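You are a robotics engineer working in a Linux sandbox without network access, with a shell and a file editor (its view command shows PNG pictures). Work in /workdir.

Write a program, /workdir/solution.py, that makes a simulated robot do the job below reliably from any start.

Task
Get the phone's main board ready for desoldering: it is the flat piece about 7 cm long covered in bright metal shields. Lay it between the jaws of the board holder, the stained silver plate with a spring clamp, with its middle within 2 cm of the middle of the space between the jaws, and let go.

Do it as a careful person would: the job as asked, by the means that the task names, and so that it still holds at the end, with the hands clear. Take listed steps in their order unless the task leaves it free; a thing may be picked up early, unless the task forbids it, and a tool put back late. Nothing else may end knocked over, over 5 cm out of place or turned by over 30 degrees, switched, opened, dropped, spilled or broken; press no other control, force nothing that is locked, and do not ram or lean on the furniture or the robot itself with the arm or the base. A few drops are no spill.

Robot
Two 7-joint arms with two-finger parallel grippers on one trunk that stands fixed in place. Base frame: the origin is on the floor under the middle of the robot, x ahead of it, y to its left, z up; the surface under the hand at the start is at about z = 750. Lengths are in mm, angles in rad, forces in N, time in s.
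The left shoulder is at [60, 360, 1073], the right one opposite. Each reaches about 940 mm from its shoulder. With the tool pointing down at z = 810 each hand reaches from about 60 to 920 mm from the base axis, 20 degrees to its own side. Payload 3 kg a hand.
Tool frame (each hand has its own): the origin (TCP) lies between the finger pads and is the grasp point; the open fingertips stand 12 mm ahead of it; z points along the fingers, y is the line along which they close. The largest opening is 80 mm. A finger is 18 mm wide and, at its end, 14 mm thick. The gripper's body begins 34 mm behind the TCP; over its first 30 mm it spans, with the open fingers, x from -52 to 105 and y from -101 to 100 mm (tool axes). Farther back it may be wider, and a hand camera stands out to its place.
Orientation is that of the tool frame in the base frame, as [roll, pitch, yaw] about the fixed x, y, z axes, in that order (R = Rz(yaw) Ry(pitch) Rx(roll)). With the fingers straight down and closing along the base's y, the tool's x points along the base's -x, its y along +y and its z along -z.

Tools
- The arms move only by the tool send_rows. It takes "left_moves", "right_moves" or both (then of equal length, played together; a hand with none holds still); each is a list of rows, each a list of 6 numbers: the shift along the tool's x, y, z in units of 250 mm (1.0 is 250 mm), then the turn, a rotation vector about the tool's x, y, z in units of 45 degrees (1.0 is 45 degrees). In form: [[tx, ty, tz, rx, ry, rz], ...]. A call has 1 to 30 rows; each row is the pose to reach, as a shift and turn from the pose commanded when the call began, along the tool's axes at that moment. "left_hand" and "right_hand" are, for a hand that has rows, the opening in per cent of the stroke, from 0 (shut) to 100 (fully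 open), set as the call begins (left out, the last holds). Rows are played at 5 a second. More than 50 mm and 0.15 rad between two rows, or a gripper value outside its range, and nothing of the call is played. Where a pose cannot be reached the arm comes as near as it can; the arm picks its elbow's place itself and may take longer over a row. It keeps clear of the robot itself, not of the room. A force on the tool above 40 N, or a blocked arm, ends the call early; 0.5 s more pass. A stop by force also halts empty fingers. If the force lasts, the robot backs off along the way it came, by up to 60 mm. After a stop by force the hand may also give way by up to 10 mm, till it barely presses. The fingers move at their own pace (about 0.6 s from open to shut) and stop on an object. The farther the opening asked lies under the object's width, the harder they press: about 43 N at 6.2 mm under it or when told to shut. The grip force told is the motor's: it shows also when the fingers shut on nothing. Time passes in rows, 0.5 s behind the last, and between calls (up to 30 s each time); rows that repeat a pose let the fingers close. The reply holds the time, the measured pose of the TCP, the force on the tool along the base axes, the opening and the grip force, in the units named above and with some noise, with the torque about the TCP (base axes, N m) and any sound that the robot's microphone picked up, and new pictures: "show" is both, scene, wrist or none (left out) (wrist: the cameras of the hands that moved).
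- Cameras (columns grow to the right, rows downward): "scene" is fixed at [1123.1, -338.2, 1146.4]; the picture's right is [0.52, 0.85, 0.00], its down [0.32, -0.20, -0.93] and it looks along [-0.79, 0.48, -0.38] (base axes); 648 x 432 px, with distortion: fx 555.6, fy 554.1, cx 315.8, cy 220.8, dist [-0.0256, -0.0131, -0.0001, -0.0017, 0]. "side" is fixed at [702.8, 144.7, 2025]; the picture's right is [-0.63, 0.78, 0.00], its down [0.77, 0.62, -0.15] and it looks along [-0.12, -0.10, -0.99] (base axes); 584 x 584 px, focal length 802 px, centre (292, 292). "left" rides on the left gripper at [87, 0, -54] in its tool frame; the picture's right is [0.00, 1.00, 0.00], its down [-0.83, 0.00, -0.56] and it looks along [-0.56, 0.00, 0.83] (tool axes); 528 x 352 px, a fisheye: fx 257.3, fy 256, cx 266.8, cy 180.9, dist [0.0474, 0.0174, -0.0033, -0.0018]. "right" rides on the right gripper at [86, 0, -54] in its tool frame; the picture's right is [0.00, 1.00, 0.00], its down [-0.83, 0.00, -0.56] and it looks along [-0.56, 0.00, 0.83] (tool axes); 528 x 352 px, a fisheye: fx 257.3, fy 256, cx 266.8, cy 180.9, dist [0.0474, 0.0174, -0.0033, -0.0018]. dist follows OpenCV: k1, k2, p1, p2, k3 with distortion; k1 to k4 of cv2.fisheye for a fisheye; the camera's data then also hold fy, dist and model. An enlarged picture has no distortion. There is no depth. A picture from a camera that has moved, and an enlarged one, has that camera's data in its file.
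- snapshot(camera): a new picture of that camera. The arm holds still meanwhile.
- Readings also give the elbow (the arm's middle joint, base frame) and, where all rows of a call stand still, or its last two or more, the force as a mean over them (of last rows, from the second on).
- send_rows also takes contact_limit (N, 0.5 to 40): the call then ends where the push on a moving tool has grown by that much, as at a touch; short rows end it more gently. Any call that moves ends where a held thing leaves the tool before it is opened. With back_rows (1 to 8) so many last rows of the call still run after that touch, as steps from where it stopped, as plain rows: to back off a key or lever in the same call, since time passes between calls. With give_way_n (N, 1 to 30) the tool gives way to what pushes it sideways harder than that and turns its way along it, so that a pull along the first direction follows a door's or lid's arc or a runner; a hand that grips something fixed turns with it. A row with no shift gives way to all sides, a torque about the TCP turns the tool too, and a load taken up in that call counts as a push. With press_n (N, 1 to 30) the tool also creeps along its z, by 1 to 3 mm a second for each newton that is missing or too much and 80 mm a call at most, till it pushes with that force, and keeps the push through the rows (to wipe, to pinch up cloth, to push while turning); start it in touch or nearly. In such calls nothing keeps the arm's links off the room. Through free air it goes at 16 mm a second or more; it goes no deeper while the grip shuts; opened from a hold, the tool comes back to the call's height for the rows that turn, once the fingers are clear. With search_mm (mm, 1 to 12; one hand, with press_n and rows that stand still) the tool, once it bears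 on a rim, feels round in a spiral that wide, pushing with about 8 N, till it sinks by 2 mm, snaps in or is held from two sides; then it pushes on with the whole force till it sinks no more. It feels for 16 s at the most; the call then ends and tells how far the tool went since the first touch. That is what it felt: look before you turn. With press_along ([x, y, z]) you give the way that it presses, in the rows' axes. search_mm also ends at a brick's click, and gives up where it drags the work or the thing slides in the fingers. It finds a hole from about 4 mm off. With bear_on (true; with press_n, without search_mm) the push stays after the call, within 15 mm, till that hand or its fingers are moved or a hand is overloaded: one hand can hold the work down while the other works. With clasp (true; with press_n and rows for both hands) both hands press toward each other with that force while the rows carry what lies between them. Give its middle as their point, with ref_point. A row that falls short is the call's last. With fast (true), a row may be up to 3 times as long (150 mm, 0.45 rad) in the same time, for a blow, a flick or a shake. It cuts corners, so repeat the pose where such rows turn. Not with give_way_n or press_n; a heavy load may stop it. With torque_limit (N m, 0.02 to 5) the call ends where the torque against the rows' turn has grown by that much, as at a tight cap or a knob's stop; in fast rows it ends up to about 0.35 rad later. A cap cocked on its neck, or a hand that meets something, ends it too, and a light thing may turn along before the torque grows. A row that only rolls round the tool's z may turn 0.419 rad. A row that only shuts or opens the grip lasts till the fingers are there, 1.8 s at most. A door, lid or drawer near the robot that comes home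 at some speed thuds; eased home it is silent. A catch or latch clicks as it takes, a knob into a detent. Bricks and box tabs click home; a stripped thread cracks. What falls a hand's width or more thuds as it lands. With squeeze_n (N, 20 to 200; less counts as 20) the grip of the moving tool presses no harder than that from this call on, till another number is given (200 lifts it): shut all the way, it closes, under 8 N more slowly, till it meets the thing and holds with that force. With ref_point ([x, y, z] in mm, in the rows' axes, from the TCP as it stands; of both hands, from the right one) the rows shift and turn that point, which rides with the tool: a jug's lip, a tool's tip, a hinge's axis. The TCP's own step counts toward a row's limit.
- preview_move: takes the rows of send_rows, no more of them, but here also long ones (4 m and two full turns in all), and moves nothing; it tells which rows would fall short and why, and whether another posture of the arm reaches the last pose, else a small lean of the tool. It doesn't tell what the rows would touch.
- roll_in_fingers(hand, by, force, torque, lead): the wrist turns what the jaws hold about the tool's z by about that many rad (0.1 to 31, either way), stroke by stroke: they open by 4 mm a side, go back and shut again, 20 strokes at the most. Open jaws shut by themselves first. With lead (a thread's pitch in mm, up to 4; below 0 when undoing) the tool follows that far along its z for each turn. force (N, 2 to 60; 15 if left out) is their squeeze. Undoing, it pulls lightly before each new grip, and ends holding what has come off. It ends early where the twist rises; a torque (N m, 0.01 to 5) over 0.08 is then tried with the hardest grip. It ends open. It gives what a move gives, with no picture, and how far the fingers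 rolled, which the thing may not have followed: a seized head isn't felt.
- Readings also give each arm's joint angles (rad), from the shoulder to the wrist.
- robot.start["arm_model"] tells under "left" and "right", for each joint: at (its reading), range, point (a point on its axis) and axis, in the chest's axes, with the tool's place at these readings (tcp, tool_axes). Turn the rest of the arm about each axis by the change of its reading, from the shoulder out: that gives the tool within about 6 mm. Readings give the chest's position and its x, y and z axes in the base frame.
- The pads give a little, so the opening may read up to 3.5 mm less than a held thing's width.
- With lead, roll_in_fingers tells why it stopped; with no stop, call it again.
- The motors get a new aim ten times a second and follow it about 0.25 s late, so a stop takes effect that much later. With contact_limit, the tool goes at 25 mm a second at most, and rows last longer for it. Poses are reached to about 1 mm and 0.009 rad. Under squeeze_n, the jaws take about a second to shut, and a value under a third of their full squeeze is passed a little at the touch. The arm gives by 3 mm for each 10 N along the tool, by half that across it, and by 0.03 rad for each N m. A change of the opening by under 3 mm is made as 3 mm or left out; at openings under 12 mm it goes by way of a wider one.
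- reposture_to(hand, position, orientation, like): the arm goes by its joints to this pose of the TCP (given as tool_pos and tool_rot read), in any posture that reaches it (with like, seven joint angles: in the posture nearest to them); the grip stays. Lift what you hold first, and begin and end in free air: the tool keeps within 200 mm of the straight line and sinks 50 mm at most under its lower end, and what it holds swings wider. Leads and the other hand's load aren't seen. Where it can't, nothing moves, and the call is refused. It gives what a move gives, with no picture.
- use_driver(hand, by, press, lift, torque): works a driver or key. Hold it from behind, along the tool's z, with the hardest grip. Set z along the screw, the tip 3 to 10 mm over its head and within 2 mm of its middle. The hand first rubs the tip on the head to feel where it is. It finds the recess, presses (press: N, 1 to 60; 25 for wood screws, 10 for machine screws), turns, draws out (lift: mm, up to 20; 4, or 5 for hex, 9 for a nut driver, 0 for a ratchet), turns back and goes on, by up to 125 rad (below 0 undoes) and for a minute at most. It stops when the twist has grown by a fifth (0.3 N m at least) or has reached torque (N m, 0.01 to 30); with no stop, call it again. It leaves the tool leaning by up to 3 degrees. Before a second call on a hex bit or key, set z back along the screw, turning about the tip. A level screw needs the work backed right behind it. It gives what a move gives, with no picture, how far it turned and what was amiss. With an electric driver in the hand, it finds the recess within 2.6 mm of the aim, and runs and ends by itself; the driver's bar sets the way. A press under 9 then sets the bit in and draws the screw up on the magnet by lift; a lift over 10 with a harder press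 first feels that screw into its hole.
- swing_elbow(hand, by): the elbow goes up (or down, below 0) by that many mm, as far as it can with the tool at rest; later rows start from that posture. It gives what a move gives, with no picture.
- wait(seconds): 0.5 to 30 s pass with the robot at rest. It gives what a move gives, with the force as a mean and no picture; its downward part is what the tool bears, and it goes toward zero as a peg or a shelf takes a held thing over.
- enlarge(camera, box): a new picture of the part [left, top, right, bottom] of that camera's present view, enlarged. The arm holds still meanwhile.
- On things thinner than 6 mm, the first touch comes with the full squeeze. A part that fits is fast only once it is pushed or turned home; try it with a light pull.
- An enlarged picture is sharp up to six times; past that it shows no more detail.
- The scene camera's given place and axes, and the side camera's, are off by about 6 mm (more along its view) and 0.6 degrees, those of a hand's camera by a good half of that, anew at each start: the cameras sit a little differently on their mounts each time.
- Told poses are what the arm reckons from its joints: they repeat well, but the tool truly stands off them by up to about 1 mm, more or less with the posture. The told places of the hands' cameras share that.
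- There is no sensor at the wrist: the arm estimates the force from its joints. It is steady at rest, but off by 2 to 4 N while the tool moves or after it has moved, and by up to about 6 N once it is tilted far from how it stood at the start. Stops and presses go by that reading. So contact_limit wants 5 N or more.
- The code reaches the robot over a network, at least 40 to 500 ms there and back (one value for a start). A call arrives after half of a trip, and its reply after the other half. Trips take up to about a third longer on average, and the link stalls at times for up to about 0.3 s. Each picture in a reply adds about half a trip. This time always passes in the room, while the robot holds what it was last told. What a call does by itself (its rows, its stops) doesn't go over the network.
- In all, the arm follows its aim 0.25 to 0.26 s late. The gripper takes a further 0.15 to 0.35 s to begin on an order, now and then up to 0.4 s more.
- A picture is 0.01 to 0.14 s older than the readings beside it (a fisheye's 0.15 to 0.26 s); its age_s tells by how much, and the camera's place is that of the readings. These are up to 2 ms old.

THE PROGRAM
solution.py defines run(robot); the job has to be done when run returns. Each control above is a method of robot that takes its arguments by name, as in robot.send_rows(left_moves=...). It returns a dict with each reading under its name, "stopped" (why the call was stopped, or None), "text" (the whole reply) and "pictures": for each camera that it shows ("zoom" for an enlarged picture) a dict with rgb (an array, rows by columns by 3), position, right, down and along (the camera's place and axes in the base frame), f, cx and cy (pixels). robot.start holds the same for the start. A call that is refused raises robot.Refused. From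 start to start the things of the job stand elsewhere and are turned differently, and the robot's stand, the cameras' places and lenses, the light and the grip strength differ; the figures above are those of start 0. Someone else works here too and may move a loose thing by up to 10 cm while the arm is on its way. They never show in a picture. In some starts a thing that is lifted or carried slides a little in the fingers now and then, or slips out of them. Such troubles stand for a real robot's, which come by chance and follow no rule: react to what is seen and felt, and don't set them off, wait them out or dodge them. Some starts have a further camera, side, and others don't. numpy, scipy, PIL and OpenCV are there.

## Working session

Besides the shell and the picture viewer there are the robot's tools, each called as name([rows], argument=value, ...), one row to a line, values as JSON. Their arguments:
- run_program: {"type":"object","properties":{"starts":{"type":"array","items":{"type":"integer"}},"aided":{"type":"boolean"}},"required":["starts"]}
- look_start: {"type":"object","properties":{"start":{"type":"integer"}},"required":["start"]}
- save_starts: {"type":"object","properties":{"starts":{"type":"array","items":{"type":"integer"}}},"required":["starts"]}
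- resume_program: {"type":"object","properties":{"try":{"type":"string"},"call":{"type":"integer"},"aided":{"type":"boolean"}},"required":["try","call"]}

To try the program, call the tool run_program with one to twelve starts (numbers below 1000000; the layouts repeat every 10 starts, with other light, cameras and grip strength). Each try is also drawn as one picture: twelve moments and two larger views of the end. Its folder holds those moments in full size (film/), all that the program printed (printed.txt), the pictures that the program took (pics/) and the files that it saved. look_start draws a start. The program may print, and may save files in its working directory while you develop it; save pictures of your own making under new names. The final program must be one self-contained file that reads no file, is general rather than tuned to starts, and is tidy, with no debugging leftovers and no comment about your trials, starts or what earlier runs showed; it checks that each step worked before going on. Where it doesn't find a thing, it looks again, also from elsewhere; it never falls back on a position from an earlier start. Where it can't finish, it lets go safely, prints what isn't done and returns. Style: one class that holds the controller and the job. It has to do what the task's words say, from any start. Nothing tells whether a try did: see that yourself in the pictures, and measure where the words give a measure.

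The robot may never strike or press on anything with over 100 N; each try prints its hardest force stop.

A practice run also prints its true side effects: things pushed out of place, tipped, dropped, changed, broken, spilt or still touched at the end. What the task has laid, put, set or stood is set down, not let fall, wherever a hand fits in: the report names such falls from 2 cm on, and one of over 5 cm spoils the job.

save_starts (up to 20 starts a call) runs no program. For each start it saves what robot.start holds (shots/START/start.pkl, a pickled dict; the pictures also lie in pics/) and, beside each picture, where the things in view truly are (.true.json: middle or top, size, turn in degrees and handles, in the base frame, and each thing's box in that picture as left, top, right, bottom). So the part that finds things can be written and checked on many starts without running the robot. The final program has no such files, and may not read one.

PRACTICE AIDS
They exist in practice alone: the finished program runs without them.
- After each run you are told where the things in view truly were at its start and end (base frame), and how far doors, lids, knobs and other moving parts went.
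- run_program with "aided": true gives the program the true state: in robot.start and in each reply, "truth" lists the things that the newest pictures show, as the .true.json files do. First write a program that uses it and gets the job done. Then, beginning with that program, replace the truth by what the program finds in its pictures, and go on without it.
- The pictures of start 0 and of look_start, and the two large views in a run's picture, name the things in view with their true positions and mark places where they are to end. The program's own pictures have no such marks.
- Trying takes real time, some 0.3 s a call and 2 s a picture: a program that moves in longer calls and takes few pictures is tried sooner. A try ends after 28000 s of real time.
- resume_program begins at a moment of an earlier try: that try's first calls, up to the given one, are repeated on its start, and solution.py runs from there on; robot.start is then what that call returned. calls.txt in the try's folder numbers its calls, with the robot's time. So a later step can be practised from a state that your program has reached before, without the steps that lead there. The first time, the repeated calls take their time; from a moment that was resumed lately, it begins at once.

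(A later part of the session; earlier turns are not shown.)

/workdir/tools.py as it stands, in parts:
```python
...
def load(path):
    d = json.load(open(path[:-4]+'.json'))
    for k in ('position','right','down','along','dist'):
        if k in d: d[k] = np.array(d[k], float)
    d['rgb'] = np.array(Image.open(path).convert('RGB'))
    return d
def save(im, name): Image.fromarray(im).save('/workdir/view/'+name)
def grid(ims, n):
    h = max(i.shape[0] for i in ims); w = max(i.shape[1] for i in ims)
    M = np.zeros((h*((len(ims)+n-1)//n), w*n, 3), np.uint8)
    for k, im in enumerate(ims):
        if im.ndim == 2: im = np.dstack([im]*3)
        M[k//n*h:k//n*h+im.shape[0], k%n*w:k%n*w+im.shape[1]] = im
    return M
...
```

```bash
cd /workdir; cat src/e_job.py
```

```text
def locate(model, picture, guess, span, slack_z, slack_tilt):
    """Searches within span mm of a guess, then fits; returns the fit's quality and the pose."""
    if picture is None:
        return 0.0, guess
    _, pose = search(model, picture, guess, (span, span), np.arange(-3, 4) * 0.05, model["spacing"] / 2, 1)[0]
    return max((fit(model, picture, pose, widest, slack_z, slack_tilt) for widest in (4, 2)), key=lambda f: f[0])


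def room_around(picture, spots, board):
    """For a grid of spots on the bench: how many steps of bare mat lie round each (the board doesn't count)."""
    pixels = project(picture, spots)
    colour = sample(cv2.GaussianBlur(picture["rgb"], (0, 0), 1), pixels).astype(float)
    bare = (colour[..., BLUE] > 1.4 * colour[..., RED] + 10) & in_view(picture, pixels)
    bare |= np.linalg.norm(spots - board[:3, 3], axis=-1) < 42
    return cv2.distanceTransform(np.pad(bare, 1).astype(np.uint8), cv2.DIST_L2, 5)[1:-1, 1:-1]


# ---------------------------------------------------------------- the job

FINGERS_DOWN = np.diag([-1.0, 1.0, -1.0, 1.0])
ALL_YAWS = np.arange(36) * np.pi / 18
REACH = 775              # from a shoulder, level, with the fingers down
BENCH_Z = 753            # about where the mat lies; the pictures and the fingers find the rest
PLATE_Z = BENCH_Z + 12
CARRY_Z = BENCH_Z + 52   # the board passes just over the things on the mat
TRAVEL_Z = BENCH_Z + 150
TIP = 12                 # the fingertips ahead of the TCP
HALF_LENGTH = 30.9       # of the board
LEDGE = 7.8              # the floor of the jaws' grooves over the holder's plate
PRESS = -2.3             # aimed so far under the ledge, the board bears on it with about 5 N
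SLANT = np.radians(7)    # of the board as its front edge goes into the sprung jaw
OPEN, AJAR = 75, 62      # openings in per cent

# Each hand's way from the bench to its place of rest; the left one keeps off the microscope.
WAY_OUT = {"left": [pose_of(290, 90, 1000), pose_of(285, 300, 1000)],
           "right": [pose_of(500, -260, 960), pose_of(290, -400, 1000)]}


class BoardSeater:
    """Works the robot. A hand's pose is that of its TCP, with x ahead and z up when the fingers point down.

    A step that finds that it has not worked raises RuntimeError; the job then goes on from what is seen.
    """

    def __init__(self, robot):
        self.robot = robot
        self.reply = robot.start
        self.aim = {hand: self.measured(hand) for hand in WAY_OUT}
        self.hand = "right"      # the one at work
        self.mount_error = {}    # of each hand's camera, known from that hand's first grip on
        self.board = None
        self.holder = None
        self.grip = None         # the board's pose in the hand, while it is held
        self.rest = None         # a clear spot on the mat

    # -------- moving

    def measured(self, hand=None, reply=None):
        hand, reply = hand or self.hand, reply or self.reply
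        roll, pitch, yaw = reply[f"{hand}_tool_rot"]
        return pose_of(*reply[f"{hand}_tool_pos"], yaw, pitch, roll) @ FINGERS_DOWN

    def from_shoulder(self, hand, points):
        shoulder = np.add(self.robot.start["chest position"], self.robot.start["arm_model"][hand]["point"][0])
        return (points - shoulder)[..., :2]

    def reaches(self, hand, points):
        return np.linalg.norm(self.from_shoulder(hand, points), axis=-1) < REACH

    def send(self, poses, opening=None, **options):
        """Plays one row for each pose; returns why the hand did not get to the last, or None."""
        if opening is not None:
            options[f"{self.hand}_hand"] = opening
        for first in range(0, len(poses), 30):
            part = poses[first:first + 30]
            steps = [between(self.aim[self.hand] @ FINGERS_DOWN, pose @ FINGERS_DOWN) for pose in part]
            rows = [[*s[:3, 3] / 250, *Rotation.from_matrix(s[:3, :3]).as_rotvec() / (np.pi / 4)] for s in steps]
            self.reply = self.robot.send_rows(**{f"{self.hand}_moves": np.array(rows).tolist()}, **options)
            distance, angle = gap(part[-1], self.measured())
            if self.reply["stopped"] or distance > 8 or angle > 0.06:
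                self.aim[self.hand] = self.measured()
                return self.reply["stopped"] or "the arm fell short"
            self.aim[self.hand] = part[-1]
        return None

    def move(self, *targets, step=40, **options):
        """Goes through the targets along straight lines, step mm to a row, and comes to rest."""
        poses = [self.aim[self.hand]]
        for target in targets:
            poses += line(poses[-1], target, step)
        trouble = self.send(poses[1:] + poses[-1:] * 2, **options)
        if trouble:
            raise RuntimeError(trouble)

    def nudge(self, target):
        """Goes slowly to the target, and aims beyond it by as much as friction holds the arm back."""
        self.move(target, step=1.5)
        for _ in range(2):
            miss = (target - self.measured())[:2, 3]
            if np.hypot(*miss) > 0.7:
                self.move(shifted(self.aim[self.hand], (*miss, 0)), step=1)

    def feel(self, target):
        """Goes slowly toward the target; returns whether something was touched on the way."""
        return self.send(line(self.aim[self.hand], target, 1), contact_limit=5) is not None

    def set_fingers(self, opening):
        """Returns the width that the fingers come to."""
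        self.send([self.aim[self.hand]] * 8, opening)
        return self.reply[f"{self.hand}_grip_width"]

    def travel(self, target, **options):
        """Takes the empty hand to the target, over everything on the bench if that is far."""
        start = self.aim[self.hand]
        z = max(start[2, 3], target[2, 3], TRAVEL_Z if np.hypot(*(target - start)[:2, 3]) > 60 else 0)
        self.move(at_height(start, z), at_height(target, z), target, **options)

    def change_hand(self, hand):
        if hand != self.hand:
            self.travel(WAY_OUT[self.hand][0])
            self.move(WAY_OUT[self.hand][1])
            self.hand = hand
            self.move(WAY_OUT[hand][0])

    # -------- looking

    def corrected(self, picture):
        error = self.measured()[:3, :3] @ self.mount_error.get(self.hand, np.zeros(3))
        return dict(picture, position=picture["position"] - error)

    def snapshot(self):
        return self.corrected(self.robot.snapshot(camera=self.hand)["pictures"][self.hand])

    def close_up(self, pose, radius):
        """An enlarged picture of the place of a pose, or None if that is out of view."""
        camera = dict(self.robot.start["pictures"][self.hand])
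        moved = self.measured() @ np.linalg.inv(self.measured(reply=self.robot.start))
        camera.update({axis: moved[:3, :3] @ camera[axis] for axis in ("right", "down", "along")},
                      position=apply(moved, camera["position"]))
        if not in_view(camera, project(camera, pose[:3, 3])):
            return None
        ring = project(camera, apply(pose, [(x, y, 0) for x, y in disc(0, 0, radius)]))
        ring = np.clip(ring, 0, camera["rgb"].shape[1::-1])
        frame = [int(v) for v in (*ring.min(0), *ring.max(0))]
        return self.corrected(self.robot.enlarge(camera=self.hand, box=frame)["pictures"]["zoom"])

    def see_board(self, guess):
        """Whether the board lies at about the guess; its pose is kept."""
        quality, pose = locate(BOARD, self.close_up(guess, 55), guess, 10, 6, 0.1)
        self.note("see_board", quality, pose)
        if quality > 0.45:
            self.board = pose
        return quality > 0.45

    def see_holder(self, guess, picture=None):
        """Whether the holder stands at about the guess; its pose is kept."""
        picture = picture or self.close_up(guess @ pose_of(20), 85)
        quality, pose = locate(HOLDER, picture, guess, 20, 6, 0.005)
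        self.note("see_holder", quality, pose)
        if quality > 0.35:
            self.holder = pose
        return quality > 0.35

    def spot_board(self, picture):
        """Searches a hand camera's whole picture and checks the likely places from close up."""
        plane = pose_of(*self.measured()[:2, 3], BENCH_Z)
        extent = min(330, 1.4 * (picture["position"][2] - BENCH_Z))
        return any(self.see_board(guess) for _, guess in search(BOARD, picture, plane, (extent,) * 2, ALL_YAWS, 1.5, 4))

    def spot_holder(self, picture):
        plane = pose_of(*self.measured()[:2, 3], PLATE_Z)
        extent = min(400, 1.8 * (picture["position"][2] - PLATE_Z))
        return any(self.see_holder(guess) for _, guess in search(HOLDER, picture, plane, (extent,) * 2, ALL_YAWS, 3, 3))

    def find_holder(self):
        for view in (pose_of(450, 40, 950), pose_of(520, -100, 950, 0.5), pose_of(400, 120, 950, 0.3)):
            self.travel(view)
            if self.spot_holder(self.snapshot()):
                return
        raise RuntimeError("the board holder is not to be seen")

    def find_board(self):
        """Looks where the board was last, then from more and more places along the bench."""
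        if self.board is not None and self.see_board(self.board):
            return
        last = self.measured() if self.board is None else self.board
        x, y = self.holder[:2, 3]
        views = [pose_of(last[0, 3], min(last[1, 3], y), TRAVEL_Z)]
        views += sorted((pose_of(x, y - along, TRAVEL_Z + 30, yaw) for along, yaw in
                         ((60, 0), (200, 0.4), (340, -0.4), (480, 0.4), (620, -0.4))), key=lambda v: gap(v, last)[0])
        for view in [None] + [view for view in views if self.reaches(self.hand, view[:3, 3])]:
            if view is not None:
                self.travel(view)
            picture = self.snapshot()
            if self.spot_board(picture):
                if self.rest is None:
                    self.choose_rest(picture)
                return
        raise RuntimeError("the board is not to be seen")

    def choose_rest(self, picture):
        """Keeps the clearest spot of the mat that both hands reach."""
        x, y = self.holder[:2, 3]
        spots = np.dstack(np.meshgrid(x + np.arange(-100, 160, 2), y + np.arange(-640, -80, 2), BENCH_Z))
        room = room_around(picture, spots, self.board) * self.reaches("left", spots) * self.reaches("right", spots)
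        self.rest = spots[np.unravel_index(room.argmax(), room.shape)]
        self.note("rest", self.rest, room.max() * 2)

    def check_grip(self, picture=None):
        """Measures how the board lies in the hand."""
        guess = self.measured() @ self.grip
        quality, pose = locate(BOARD, picture or self.close_up(guess, 48), guess, 10, 2, 0.1)
        self.note("grip", quality, between(self.measured(), pose))
        if quality < 0.4:
            raise RuntimeError("the board is not seen in the hand")
        self.board, self.grip = pose, between(self.measured(), pose)

    def check_both(self):
        """Measures the held board and the holder in one picture; returns whether the holder is there."""
        picture = self.close_up(self.holder @ pose_of(12, 0, 5), 68)
        self.check_grip(picture)
        seen = self.see_holder(self.holder, picture)
        self.note("both", between(self.holder, self.board), self.front_edge())
        return seen

    def note(self, *what):
        pass

    # -------- taking the board

    def make_room(self):
        """Takes the left hand away from the holder, which it looks for on its way."""
        self.move(WAY_OUT["right"][0])
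        self.hand = "left"
        start = self.aim["left"]
        aside = shifted(start, (0, WAY_OUT["left"][0][1, 3] - start[1, 3], 0))
        for view in (aside, *WAY_OUT["left"]):
            self.move(view)
            if self.holder is None:
                self.spot_holder(self.snapshot())
        self.hand = "right"

    def grip_pose(self):
        """The hand's pose that takes the board by its long edges, at its middle tab."""
        board = self.board if tilt_of(self.board) > 0.07 else pose_of(*self.board[:3, 3], yaw_of(self.board))
        outward = board[:2, 0] @ self.from_shoulder(self.hand, board[:3, 3]) > 0
        return board @ pose_of(2.5, 0, TIP, 0 if outward else np.pi)

    def see_board_stay(self):
        before = self.board
        self.find_board()
        distance, angle = gap(before, self.board)
        if distance > 20 or angle > 0.3:
            raise RuntimeError("the board has moved")

    def pick(self):
        """Sets the fingertips on the surface beside the board and closes them on its edges."""
        self.travel(shifted(self.grip_pose(), (0, 0, 55)), opening=OPEN)
        self.see_board_stay()
        target = self.grip_pose()
        doubt = 3 if self.hand in self.mount_error else 14
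        self.move(target @ pose_of(z=35), target @ pose_of(z=doubt + 5), step=10)
        if self.feel(target @ pose_of(z=-doubt)):
            self.move(self.aim[self.hand] @ pose_of(z=-0.8))
        self.see_board_stay()
        width = self.set_fingers(0)
        self.note("width", width, self.measured())
        if not 34 < width < 42:
            raise RuntimeError("the fingers have not closed on the board's edges")
        self.grip = between(self.measured(), self.board)
        self.check_grip()
        if self.hand not in self.mount_error:
            self.mount_error[self.hand] = np.array([0, self.grip[1, 3], self.grip[2, 3] + TIP - 1.2])
            self.grip = shifted(self.grip, -self.mount_error[self.hand])
            self.board = self.measured() @ self.grip
            self.holder = at_height(self.holder, self.board[2, 3] + PLATE_Z - BENCH_Z - 1)

    def lift(self):
        self.move(at_height(self.aim[self.hand], CARRY_Z), step=10)
        self.check_grip()

    def carry(self, target):
        """Takes the board low along the lane in front of the tall things on the bench, to over the target."""
        start, target = at_height(self.aim[self.hand], CARRY_Z), at_height(target, CARRY_Z)
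        way = [start]
        if np.hypot(*(target - start)[:2, 3]) > 120:
            way += [shifted(pose, (self.holder[0, 3] - pose[0, 3], 0, 0)) for pose in (start, target)]
        self.move(*way, target, step=30)

    def set_down(self):
        """Lays the board on the clear spot of the mat."""
        target = pose_of(*self.rest, 0 if self.grip[0, 0] > 0 else np.pi) @ np.linalg.inv(self.grip)
        self.carry(target)
        self.move(shifted(target, (0, 0, 12)), step=10)
        self.feel(shifted(target, (0, 0, -10)))
        self.let_go()

    def let_go(self):
        if self.grip is not None:
            self.board, self.grip = self.measured() @ self.grip, None
        self.set_fingers(AJAR)
        self.move(shifted(self.aim[self.hand], (0, 0, 30)), step=10)

    # -------- seating it

    def front_edge(self):
        """The middle of the board's lower edge at the sprung jaw, in the holder's axes."""
        board = between(self.holder, self.board)
        return apply(board, (HALF_LENGTH * np.sign(board[0, 0]), 0, 0))

    def engaged(self):
        """Whether the board's front edge is in the groove of the sprung jaw."""
        x, y, z = self.front_edge()
        return 26 < x < 37 and abs(y) < 20 and abs(z - LEDGE) < 2 and abs(between(self.holder, self.board)[0, 0]) > 0.98

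    def seating(self, x, height, slant):
        """The hand's pose that has the board's front edge at x in the holder, so high over the ledge."""
        side, turn = (-4, 0) if self.grip[0, 0] > 0 else (7, np.pi)
        board = pose_of(x, side, LEDGE + height, pitch=slant) @ pose_of(-HALF_LENGTH, yaw=turn)
        return self.holder @ board @ np.linalg.inv(self.grip)

    def enter(self):
        """Brings the board in aslant and sets its front edge on the ledge of the sprung jaw."""
        self.carry(self.seating(22, 0, SLANT))
        if not self.check_both():
            if not self.spot_holder(self.snapshot()):
                self.set_down()
                self.find_holder()
            raise RuntimeError("the holder has moved")
        self.move(self.seating(22, 16, SLANT), self.seating(22, 7, SLANT), step=4)
        if not self.check_both():
            raise RuntimeError("the holder has moved")
        self.move(self.seating(22, 2.2, SLANT), step=1.5)
        self.nudge(self.seating(28.5, 2.2, SLANT))
        self.move(shifted(self.aim[self.hand], (0, 0, PRESS - 2.2)), step=1.5)
        self.note("lag", between(self.aim[self.hand], self.measured()))

    def clamp(self):
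        """Pushes the sprung jaw back with the board and lowers its rear edge into the fixed jaws.

        The board bears down on the jaw meanwhile, so that the holder does not slide away.
        """
        slant = np.arcsin(abs(between(self.holder, self.measured() @ self.grip)[2, 0]))
        for press in (PRESS, 1.4 * PRESS, 1.8 * PRESS):
            self.nudge(self.seating(33.3, press, slant))
            self.note("lag", between(self.aim[self.hand], self.measured()))
            if not (self.check_both() and self.engaged()):
                raise RuntimeError("the board's edge is not in the sprung jaw")
            if self.front_edge()[0] > 32.2:
                break
        self.move(self.seating(33.5, PRESS, 0.045), self.seating(30.8, PRESS, 0.045),
                  self.seating(30.8, PRESS / 1.5, -0.007), step=1)
        self.note("lag", between(self.aim[self.hand], self.measured()))
        self.let_go()

    def seated(self):
        """Whether the board lies level in the grooves of the jaws."""
        if np.hypot(*(self.board - self.holder)[:2, 3]) > 80 or not self.see_holder(self.holder):
            return False
        board = between(self.holder, self.board)
        self.note("seated", board)
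        ends = apply(board, [(-HALF_LENGTH, 6, 0), (HALF_LENGTH, 6, 0)])
        return abs(board[0, 3]) < 1 and abs(board[1, 3]) < 15 and np.abs(ends[:, 2] - LEDGE).max() < 1

    # -------- the whole

    def attempt(self):
        """Takes the job on from how things are now; returns whether it is done."""
        if self.holder is None:
            self.find_holder()
        placer = "right" if self.reaches("right", self.holder[:3, 3]) else "left"
        if self.grip is None:
            self.find_board()
            if self.seated():
                return True
            other = "left" if placer == "right" else "right"
            self.change_hand(placer if self.reaches(placer, self.board[:3, 3]) else other)
            self.pick()
        if not self.engaged():
            self.lift()
            if self.hand != placer:
                self.set_down()
                return False
            self.enter()
        self.clamp()
        return False

    def recover(self):
        held = self.grip is not None and self.reply[f"{self.hand}_grip_width"] > 20
        if held and (self.measured() @ self.grip)[2, 3] > self.holder[2, 3] + LEDGE + 8:
            self.move(at_height(self.aim[self.hand], CARRY_Z), step=10)
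        else:
            self.let_go()

    def withdraw(self):
        if self.grip is not None:
            self.set_down()
        start = self.aim[self.hand]
        self.travel(pose_of(450, min(start[1, 3], 60), TRAVEL_Z + 30))

    def work(self):
        self.make_room()
        for _ in range(8):
            try:
                if self.attempt():
                    print("The board is clamped between the jaws of the holder.")
                    break
            except RuntimeError as trouble:
                print(f"Trying again: {trouble}")
                self.recover()
        else:
            print("Not done: the board is not between the jaws of the holder.")
        self.withdraw()


def run(robot):
    BoardSeater(robot).work()
```

```bash
cd /workdir; cat src/a_head.py src/b_geo.py src/c_models.py src/d_vision.py
```

```text
"""Seat a phone's main board between the jaws of a spring board holder.

Lengths are in mm, angles in rad. A pose is a 4 x 4 matrix. Board and holder are
found by fitting drawings of them to the pictures of the hand cameras.
"""
import cv2
import numpy as np
from scipy.optimize import least_squares
from scipy.spatial.transform import Rotation


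# ---------------------------------------------------------------- geometry

def pose_of(x=0.0, y=0.0, z=0.0, yaw=0.0, pitch=0.0, roll=0.0):
    pose = np.eye(4)
    pose[:3, :3] = Rotation.from_euler("xyz", [roll, pitch, yaw]).as_matrix()
    pose[:3, 3] = x, y, z
    return pose


def apply(pose, points):
    return np.asarray(points, float) @ pose[:3, :3].T + pose[:3, 3]


def shifted(pose, by):
    """The pose moved along the base axes."""
    return pose_of(*by) @ pose


def at_height(pose, z):
    return shifted(pose, (0, 0, z - pose[2, 3]))


def between(a, b):
    """Pose b in the axes of pose a."""
    return np.linalg.inv(a) @ b


def gap(a, b):
    """The distance and the angle between two poses."""
    step = between(a, b)
    return np.linalg.norm(step[:3, 3]), Rotation.from_matrix(step[:3, :3]).magnitude()


def line(a, b, step):
    """Poses on the way from a to b, step mm apart at the most and with a turn to match."""
    distance, angle = gap(a, b)
    count = int(max(distance / step, angle / min(0.12, step / 60))) + 1
    shift, turn = between(a, b)[:3, 3], Rotation.from_matrix(between(a, b)[:3, :3]).as_rotvec()
    return [a @ pose_of(*shift * i / count, *Rotation.from_rotvec(turn * i / count).as_euler("xyz")[::-1])
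            for i in range(1, count + 1)]


def yaw_of(pose):
    return float(np.arctan2(pose[1, 0], pose[0, 0]))


def tilt_of(pose):
    return float(np.arccos(min(1.0, abs(pose[2, 2]))))


def wrap(angle):
    return (angle + np.pi) % (2 * np.pi) - np.pi


def project(picture, points):
    """Pixel positions of base-frame points."""
    ray = np.asarray(points, float) - picture["position"]
    x, y, z = (ray @ np.asarray(picture[axis]) for axis in ("right", "down", "along"))
    k = picture.get("dist")
    if picture.get("model") == "fisheye":
        radius = np.hypot(x, y) + 1e-9
        angle = np.arctan2(radius, z)
        scale = angle * np.polyval([*k[3::-1], 1], angle ** 2) / radius
    else:
        scale = 1 / np.maximum(z, 1e-3)
        if k is not None:
            scale = scale * np.polyval([k[1], k[0], 1], np.minimum((x * x + y * y) * scale ** 2, 1.5))
    return np.stack([picture["cx"] + picture["f"] * x * scale,
                     picture["cy"] + picture.get("fy", picture["f"]) * y * scale], -1)


def in_view(picture, pixels):
    rows, columns = picture["rgb"].shape[:2]
    return np.all((pixels > 1) & (pixels < (columns - 2, rows - 2)), -1)


def sample(image, pixels):
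    pixels = np.clip(pixels, -9, 9999).astype(np.float32)
    return cv2.remap(image, pixels[..., 0], pixels[..., 1], cv2.INTER_LINEAR, borderMode=cv2.BORDER_REPLICATE)


# ---------------------------------------------------------------- drawings

RED, BLUE = 0, 2


def box(x, y, length, width):
    return [(x + i * length / 2, y + j * width / 2) for i, j in ((-1, -1), (1, -1), (1, 1), (-1, 1))]


def disc(x, y, radius):
    return [(x + radius * np.cos(a), y + radius * np.sin(a)) for a in np.arange(0.5, 8) * np.pi / 4]


def face(outline, z, red, blue, contrast, reach, channel=RED, wall=0.0):
    """A flat face of a thing, its outline anticlockwise.

    red and blue are its tones. contrast is 1 or -1 where it is brighter or darker than its
    surroundings in the given channel, 0 where it may be either. reach is how far off its
    edges can be told from their neighbours (0: they are not used). wall is its side's height.
    """
    return dict(outline=np.array(outline, float), z=z, tones=(red, blue), contrast=contrast,
                reach=reach, channel=channel, wall=wall)


def drawing(faces, rim_red, rim_blue, plane, spacing):
    """A thing's faces with points along their edges; rim_* are the tones around it (None: any)."""
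    edges = []
    for f in faces:
        if not f["reach"]:
            continue
        for a, b in zip(f["outline"], np.roll(f["outline"], -1, 0)):
            length = np.linalg.norm(b - a)
            count = max(1, int(length / spacing))
            normal = (b - a)[::-1] * (1, -1) / length
            edges += [(*(a + (b - a) * (i + 0.5) / count), f["z"], *normal, 0,
                       f["contrast"], f["reach"], f["channel"], f["wall"]) for i in range(count)]
    edges = np.array(edges)
    return dict(faces=faces, rim=(rim_red, rim_blue), plane=plane, spacing=spacing, points=edges[:, :3],
                normals=edges[:, 3:6], contrast=edges[:, 6], reach=edges[:, 7],
                channel=edges[:, 8].astype(int), wall=edges[:, 9])


# The board: origin in the middle of its underside, x along it, the tabs toward -y.
BOARD_OUTLINE = [(-30.9, -13.9), (-26.7, -14), (-25, -7), (-6.4, -7.2), (-6.5, -19.1), (10.3, -19.6), (11, -7.2),
                 (19.1, -7.3), (19.2, -19.4), (25.8, -19.8), (28.2, -13.3), (26.6, -7.3), (30.9, -7.2),
                 (30.9, 19.6), (-21.8, 19.7), (-30.9, 17.8)]
SHIELD_HOLES = (
    [disc(4.3, y, 0.5) for y in (-2.7, 2.8, 8.3)] + [disc(11, y, 0.5) for y in (0.9, 5.2)]
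    + [disc(x, y, 0.5) for x in (8.2, 10.4, 12.6, 22.1, 24.35, 26.6) for y in (-1.3, 7.4)]
    + [box(x, 2.8, 1.75, 1.15) for x in (7.55, 10.35, 13.1, 22.05, 24.55, 27.05)]
    + [box(x, y, 0.75, 1.85) for x in (14.6, 17.35) for y in (-2.75, 0, 5.5, 8.25)])
BOARD = drawing([
    face(BOARD_OUTLINE, 1, 0.2, 0.15, -1, 5, BLUE, wall=1),
    face([(-29.7, -1.8), (-26, -6.2), (-3.7, -6.3), (-1.1, -3.8), (-1.1, 16.9), (-3.8, 18.9), (-25, 18.5),
          (-29.7, 14.5)], 3, 0.9, 0.9, 1, 2, wall=2),
    face([(-28.8, -1.4), (-25.6, -5.3), (-4.1, -5.4), (-2, -3.4), (-2, 16.4), (-4.1, 18), (-24.6, 17.6),
          (-28.8, 14.1)], 3, 0.25, 0.2, -1, 2, wall=-2),
    face([(-25.4, 5.5), (-21.9, -2.6), (-18.4, -2.6), (-18.4, 12.6), (-14.9, 14.4), (-14.9, 17.3), (-18.9, 14.4),
          (-25.4, 16.4), (-25.4, 12.9), (-23.9, 12.5)], 2, 0.9, 0.9, 1, 3, wall=1),
    face(box(-9.3, 4.9, 12.4, 12.4), 1, 0.55, 0.5, 1, 0),
    face(box(-9.3, 4.9, 8, 8), 1, 0.35, 0.15, -1, 0),
    face([(1.1, 13), (23.4, 13), (25.7, 15.2), (25.2, 19.1), (1.9, 19.1)], 3, 0.9, 0.9, 1, 3, wall=2),
    face(box(15.33, 2.8, 27.75, 18.4), 3, 0.9, 0.9, 1, 3, wall=2),
    *(face(hole, 3, 0.2, 0.2, -1, 1) for hole in SHIELD_HOLES),
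], None, 0.65, plane=2.5, spacing=1.5)

# The holder: origin on its plate midway between the jaws, x toward the sprung jaw.
HOLDER = drawing([
    face([(-28, -40.3), (76, -40.3), (79.5, -37), (79.5, 37), (76, 40.3), (-28, 40.3)], 0, 0.8, 0.8, 1, 6, wall=3),
    face(box(-31, 0, 6, 80.6), 0, 0.7, 0.7, 1, 0),
    *(face(disc(x, y, r), 0, 0.6, 0.58, -1, 0) for x, y, r in ((3, -3, 17), (-21, 28, 9), (-21, -27, 9))),
    face(box(-36.45, 0, 6.5, 73.6), 6.7, 0.8, 0.8, 0, 2),
    *(face(box(-36.35, y, 11.7, 5.7), 11.9, 0.7, 0.7, 0, 1) for y in (-0.25, 11.65)),
    *(face(disc(20.4, y, 2.3), 0, 0.15, 0.3, -1, 4) for y in (-32.9, 32.9)),
    face([(52.5, 25.3), (62.5, 26), (64.8, 28.5), (67, 26.5), (77.1, 26.9), (77.5, 39.6), (52.4, 39.5)],
         0, 0.2, 0.2, -1, 6),
], 0.15, None, plane=0, spacing=2.5)


# ---------------------------------------------------------------- finding a drawing in a picture

def template(model, yaw, resolution):
    """For each of the red and blue channels: the drawing seen from above, and its mask."""
    fine, rim = 4, 5
    half = int(max(np.abs(f["outline"]).max() for f in model["faces"]) * 1.2 / resolution + rim)
    size = (2 * half + 1) * fine
    turn = pose_of(yaw=yaw)[:2, :2]
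    tones, inside = np.zeros((size, size, 2), np.float32), np.zeros((size, size), np.uint8)
    for f in model["faces"]:
        corners = np.round((f["outline"] @ turn.T * fine / resolution + (size - 1) / 2) * 8).astype(np.int32)
        cv2.fillPoly(tones, [corners], f["tones"], shift=3)
        cv2.fillPoly(inside, [corners], 1, shift=3)
    around = cv2.distanceTransform(1 - inside, cv2.DIST_L2, 3) < rim * fine / resolution
    layers = []
    for i, rim_tone in enumerate(model["rim"]):
        tone = np.where(inside, tones[..., i], 0.4 if rim_tone is None else rim_tone)
        mask = inside if rim_tone is None else around
        tone, mask = (cv2.resize(a.astype(np.float32), (2 * half + 1,) * 2, interpolation=cv2.INTER_AREA)
                      for a in (tone, mask))
        layers.append((cv2.GaussianBlur(tone, (0, 0), 0.7), mask))
    return layers


def search(model, picture, plane, extent, yaws, resolution, count):
    """The most likely poses of a thing lying in a plane, within extent (x, y) of the plane's origin."""
    templates = [template(model, yaw, resolution) for yaw in yaws]
    half = templates[0][0][0].shape[0] // 2
    xs, ys = (np.arange(-(int(e / resolution) + half), int(e / resolution) + half + 1) * resolution for e in extent)
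    fine = np.meshgrid(*((v[:, None] + np.array([-0.25, 0.25]) * resolution).ravel() for v in (xs, ys)))
    pixels = project(picture, apply(plane, np.dstack([*fine, np.full_like(fine[0], model["plane"])])))
    view = np.dstack([sample(picture["rgb"], pixels) / 255, in_view(picture, pixels)]).astype(np.float32)
    view = cv2.GaussianBlur(cv2.resize(view, (len(xs), len(ys)), interpolation=cv2.INTER_AREA), (0, 0), 0.7)
    channels = [np.ascontiguousarray(view[..., c]) for c in (RED, BLUE)]
    scores = []
    for layers in templates:
        score = 0
        for image, (tone, mask) in zip(channels, layers):
            weight = mask / mask.sum()
            tone = tone - (tone * weight).sum()
            mean, square, product = (cv2.matchTemplate(a, b, cv2.TM_CCORR) for a, b in
                                     ((image, weight), (image * image, weight), (image, tone * weight)))
            score = score + product / np.sqrt((np.abs(square - mean ** 2) + 4e-4) * (tone ** 2 * weight).sum()) / 2
        scores.append(score * view[half:-half, half:-half, 3])
    scores = np.array(scores)
    grid_x, grid_y = np.meshgrid(xs[half:-half], ys[half:-half])
    poses = []
    for _ in range(count):
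        turn, row, column = np.unravel_index(scores.argmax(), scores.shape)
        x, y = grid_x[row, column], grid_y[row, column]
        poses.append((float(scores[turn, row, column]), plane @ pose_of(x, y, yaw=yaws[turn])))
        near = np.hypot(grid_x - x, grid_y - y) < 20
        scores[(np.abs(wrap(np.asarray(yaws) - yaws[turn])) < 0.8)[:, None, None] & near] = -1
    return poses


def find_edges(model, picture, image, pose, reach):
    """Looks up to reach mm across each of the drawing's visible edges for that edge in the picture.

    Returns the edge points (the thing's axes), where they were seen (pixels), the picture's
    directions across them, their misses (mm) and how clear each is (0 to 1).
    """
    points, normals = model["points"].copy(), model["normals"]
    eye = apply(np.linalg.inv(pose), picture["position"]) - points
    wall_shows = model["wall"] * (eye * normals).sum(1) / np.abs(eye[:, 2])
    dark_wall = (wall_shows > 0) & (model["wall"] > 0) & (model["contrast"] < 0)
    points[dark_wall, 2] -= model["wall"][dark_wall]
    used = (model["reach"] >= reach) & (dark_wall | (wall_shows < 0.25))
    used &= in_view(picture, project(picture, apply(pose, points)))
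    points, normals, contrast, channel = points[used], normals[used], model["contrast"][used], model["channel"][used]
    if len(points) < 20:
        return None
    along = np.cross([0, 0, 1], normals)
    steps = np.linspace(-reach, reach, 25)
    profile = 0
    for side in (-0.15, 0, 0.15):
        line = (points + side * min(reach, 2) * along)[:, None] + steps[:, None] * normals[:, None]
        profile = profile + sample(image, project(picture, apply(pose, line)))[np.arange(len(points)), :, channel] / 3
    fall = profile[:, :-4] + profile[:, 1:-3] - profile[:, 3:-1] - profile[:, 4:]
    fall = np.where(contrast[:, None] == 0, np.abs(fall), fall * contrast[:, None]) / 2
    fall /= profile.mean(1, keepdims=True) + 20
    steps = steps[2:-2]
    best = (fall * np.exp(-0.5 * (steps / reach) ** 2))[:, 1:-1].argmax(1) + 1
    before, peak, after = (fall[np.arange(len(best)), best + i] for i in (-1, 0, 1))
    miss = steps[best] + (steps[1] - steps[0]) * np.clip((after - before) / (4 * peak - 2 * (before + after) + 1e-6), -1, 1)
    clear = np.clip(peak / 0.12 - 0.25, 0, 1) * (peak >= np.maximum(before, after) * 0.97)
    seen = project(picture, apply(pose, points + miss[:, None] * normals))
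    tangent = project(picture, apply(pose, points + miss[:, None] * normals + along)) - seen
    across = tangent[:, ::-1] * (1, -1) / np.linalg.norm(tangent, axis=1, keepdims=True)
    return points, seen, across, miss, clear


def fit(model, picture, guess, widest, slack_z, slack_tilt):
    """Refines a pose on edges up to widest mm off; height and tilt are held to the guess with the given slack.

    Returns the share of the edges that were found in place, and the pose.
    """
    image = picture["rgb"].astype(np.float32)
    pixel = np.linalg.norm(guess[:3, 3] - picture["position"]) / picture["f"]
    slack = np.array([20, 20, slack_z, 0.3, slack_tilt, slack_tilt])
    change = np.zeros(6)
    finest = max(0.7, 3 * pixel)
    for reach in (max(r, finest) for r in (4, 3, 2, 2, 1, 1, 0.7, 0.7) if r <= widest):
        edges = find_edges(model, picture, cv2.GaussianBlur(image, (0, 0), max(0.6, reach / pixel / 8)),
                           guess @ pose_of(*change), reach)
        if edges is None:
            return 0.0, guess
        points, seen, across, miss, clear = edges

        def errors(c):
            off = ((project(picture, apply(guess @ pose_of(*c), points)) - seen) * across).sum(1) * pixel / (reach / 7)
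            return np.r_[clear * off / (1 + off * off) ** 0.25, c / slack]

        change = least_squares(errors, change, loss="soft_l1", x_scale=[1, 1, 1, .02, .02, .02], max_nfev=12).x
    return float(np.mean(clear * (np.abs(miss) < finest / 2.5))), guess @ pose_of(*change)
```

View /workdir/start0/pics/000_side.png

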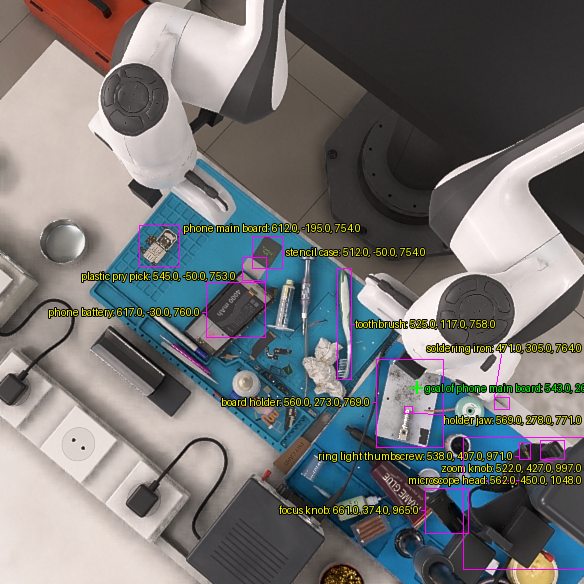

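```bash
cd /workdir; ls runs; ls runs/012_start15 runs/012_start15/pics | head -60; cat tools.py vt.py n.sh; cat runs/012_start15/printed.txt
```

```text
002_start0
003_start1
004_start1
005_start3
006_start3
007_start3
008_start0
009_start0
009_start3
010_start1
010_start2
010_start3
010_start4
010_start5
010_start6
011_start1
011_start7
011_start8
011_start9
012_start10
012_start11
012_start12
012_start13
012_start14
012_start15
012_start16
012_start17
013_start16
013_start7
014_start12
014_start16
runs/012_start15:
calls.txt
film
film.png
locate.pkl
notes.txt
pics
printed.txt
solution.py

runs/012_start15/pics:
000_left.json
000_left.png
000_right.json
000_right.png
000_scene.json
000_scene.png
000_side.json
000_side.png
003_left.json
003_left.png
004_zoom.json
004_zoom.png
008_right.json
008_right.png
009_zoom.json
009_zoom.png
012_zoom.json
012_zoom.png
013_right.json
013_right.png
014_zoom.json
014_zoom.png
018_zoom.json
018_zoom.png
021_zoom.json
021_zoom.png
026_zoom.json
026_zoom.png
031_zoom.json
031_zoom.png
034_zoom.json
034_zoom.png
039_zoom.json
039_zoom.png
045_zoom.json
045_zoom.png
047_zoom.json
047_zoom.png
053_zoom.json
053_zoom.png
059_zoom.json
059_zoom.png
061_zoom.json
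061_zoom.png
066_zoom.json
066_zoom.png
071_zoom.json
071_zoom.png
074_zoom.json
import json, numpy as np, cv2
from PIL import Image
def load(path):
    d = json.load(open(path[:-4]+'.json'))
    for k in ('position','right','down','along','dist'):
        if k in d: d[k] = np.array(d[k], float)
    d['rgb'] = np.array(Image.open(path).convert('RGB'))
    return d
def save(im, name): Image.fromarray(im).save('/workdir/view/'+name)
def grid(ims, n):
    h = max(i.shape[0] for i in ims); w = max(i.shape[1] for i in ims)
    M = np.zeros((h*((len(ims)+n-1)//n), w*n, 3), np.uint8)
    for k, im in enumerate(ims):
        if im.ndim == 2: im = np.dstack([im]*3)
        M[k//n*h:k//n*h+im.shape[0], k%n*w:k%n*w+im.shape[1]] = im
    return M
GOAL={0:(543,265),1:(543,165),2:(543,265),3:(543,215),4:(543,215),5:(493,215),6:(543,165),7:(543,215),8:(543,215),9:(543,265)}
BOARD_XY={0:(612,-195),1:(588,-278),2:(607,-195),3:(584,-218),4:(581,-258),5:(543,-255),6:(609,-259),7:(617,-266),8:(616,-245),9:(587,-168)}
import importlib.util, sys, time, glob
from tools import *
exec(''.join(open(f).read() for f in ('src/a_head.py','src/b_geo.py','src/c_models.py','src/d_vision.py')))
def desc(T): 
    r=Rotation.from_matrix(T[:3,:3]).as_euler('xyz',degrees=True)
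    return f"[{T[0,3]:.1f} {T[1,3]:.1f} {T[2,3]:.1f}] yaw {r[2]:.1f} p {r[1]:.1f} r {r[0]:.1f}"
def overlay(pic,*pairs,sc=2):
    im=cv2.resize(pic['rgb'],None,fx=sc,fy=sc,interpolation=cv2.INTER_CUBIC)
    for m,T in pairs:
        e=find_edges(m,pic,cv2.GaussianBlur(pic['rgb'].astype(np.float32),(0,0),0.6),T,0.7)
        if e is None: continue
        for uv,mi,cl in zip(project(pic,apply(T,e[0])),e[3],e[4]):
            cv2.circle(im,(int(round((uv[0]+.5)*sc-.5)),int(round((uv[1]+.5)*sc-.5))),1,(0,255,0) if cl>.5 and abs(mi)<.28 else (255,0,0),-1)
    return im
#!/bin/bash
# n.sh RUNDIR [pattern] [lines] [width]
grep -E "${2:-.}" /workdir/runs/$1/notes.txt | sed -E 's/the commanded pose[^[]*//; s/\(the readings are from after the stop\); //; s/the force on the tool changed by as much as was asked/touch/; s/the force on the tool passed its limit at//; s/stopped in //; s/ \((left|right) hand\)//; s/\.0([], ])/\1/g; s/ H\[.*//' | head -${3:-100} | cut -c1-${4:-150}
Trying again: the board has moved
Trying again: the fingers have not closed on the board's edges
Trying again: the fingers have not closed on the board's edges
Trying again: the fingers have not closed on the board's edges
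Trying again: the fingers have not closed on the board's edges
Trying again: the fingers have not closed on the board's edges
Trying again: the fingers have not closed on the board's edges
Trying again: the fingers have not closed on the board's edges
Not done: the board is not between the jaws of the holder.
```

```bash
cd /workdir; python -c "
from tools import *
a=load('runs/012_start15/pics/013_right.png')['rgb']; b=load('runs/012_start15/pics/021_zoom.png')['rgb']
print(a.shape,b.shape)
save(grid([cv2.resize(a,None,fx=1.4,fy=1.4),cv2.resize(b,(490,490*b.shape[0]//b.shape[1]))],2)[:, :1230],'a.png')"; cat shots/0/pics/000_side.true.json | head -c 2500
```

```text
(352, 528, 3) (528, 528, 3)
{"time_s": 0.0, "things": [{"name": "phone main board", "centre": [612.0, -195.0, 754.0], "size": [40.0, 62.0, 3.0], "yaw": -90.0, "tilt": 0, "foot_top_z": [753.0, 756.0], "box": [139, 225, 179, 266]}, {"name": "holder jaws", "top": [543.0, 265.0, 772.0], "size": [32.0, 62.0], "yaw": -64.0}, {"name": "ring light thumbscrew", "centre": [538.0, 407.0, 971.0], "handles": [[536.0, 400.0, 971.0]], "moves": "turns", "axis": [-0.34, -0.94, 0.0], "pivot": [543.0, 420.0, 971.0], "now": -0.0, "shut_open": [0.0, 360.0], "box": [519, 442, 530, 459]}, {"name": "zoom knob", "centre": [522.0, 427.0, 997.0], "handles": [[521.0, 425.0, 997.0]], "moves": "turns", "axis": [0.28, 0.96, 0.0], "pivot": [525.0, 437.0, 997.0], "now": 0.0, "shut_open": [0.0, 270.0], "box": [540, 440, 564, 459]}, {"name": "focus knob", "centre": [661.0, 374.0, 965.0], "handles": [[659.0, 361.0, 965.0]], "moves": "turns", "axis": [-0.2, -0.98, 0.0], "pivot": [667.0, 400.0, 965.0], "now": -0.2, "shut_open": [-300.0, 300.0], "box": [425, 488, 468, 533]}, {"name": "microscope head", "centre": [562.0, 450.0, 1048.0], "moves":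 "slides", "axis": [0.0, 0.0, 1.0], "now": -0.0, "shut_open": [-20.0, 20.0], "box": [463, 437, 584, 569]}, {"name": "holder jaw", "centre": [569.0, 278.0, 771.0], "handles": [[570.0, 278.0, 778.0]], "moves": "slides", "axis": [0.9, 0.43, 0.0], "now": -3.0, "shut_open": [-3.0, 8.0], "box": [404, 406, 412, 413]}, {"name": "board holder", "centre": [560.0, 273.0, 769.0], "size": [85.0, 122.0, 18.0], "yaw": -64.0, "tilt": 0, "foot_top_z": [760.0, 778.0], "box": [376, 359, 443, 447]}, {"name": "plastic pry pick", "centre": [545.0, -50.0, 753.0], "size": [36.0, 22.0, 1.0], "yaw": -90.0, "tilt": 0, "foot_top_z": [753.0, 754.0], "box": [242, 257, 266, 280]}, {"name": "stencil case", "centre": [512.0, -50.0, 754.0], "size": [39.0, 46.0, 2.0], "yaw": -90.0, "tilt": 0, "foot_top_z": [753.0, 755.0], "box": [252, 236, 282, 268]}, {"name": "soldering iron", "centre": [471.0, 305.0, 764.0], "size": [16.0, 16.0, 187.0], "yaw": 180.0, "tilt": 91, "foot_top_z": [755.0, 774.0], "box": [494, 397, 509, 409]}, {"name": "copper wick end", "centre": [550.0, 306.0, 765.0], "moves": "turns", "axis": [-0.81, -0.59, -0.01], "pivot": [545.0, 313.0, 764.0], "now": 0.0, "shut_open": [-60.0, 60.0]}, {"name": "copper wick middle", "centre": [540.0, 319.0, 764.0], "moves": "turns", "axis": [-0.74, -0.67, 0.0], "pivot": [534.0, 325.0, 764.0], "now": 0.2, "shut_open": [-60.0, 60.0]}, {"name": "phone battery", "centre"
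```

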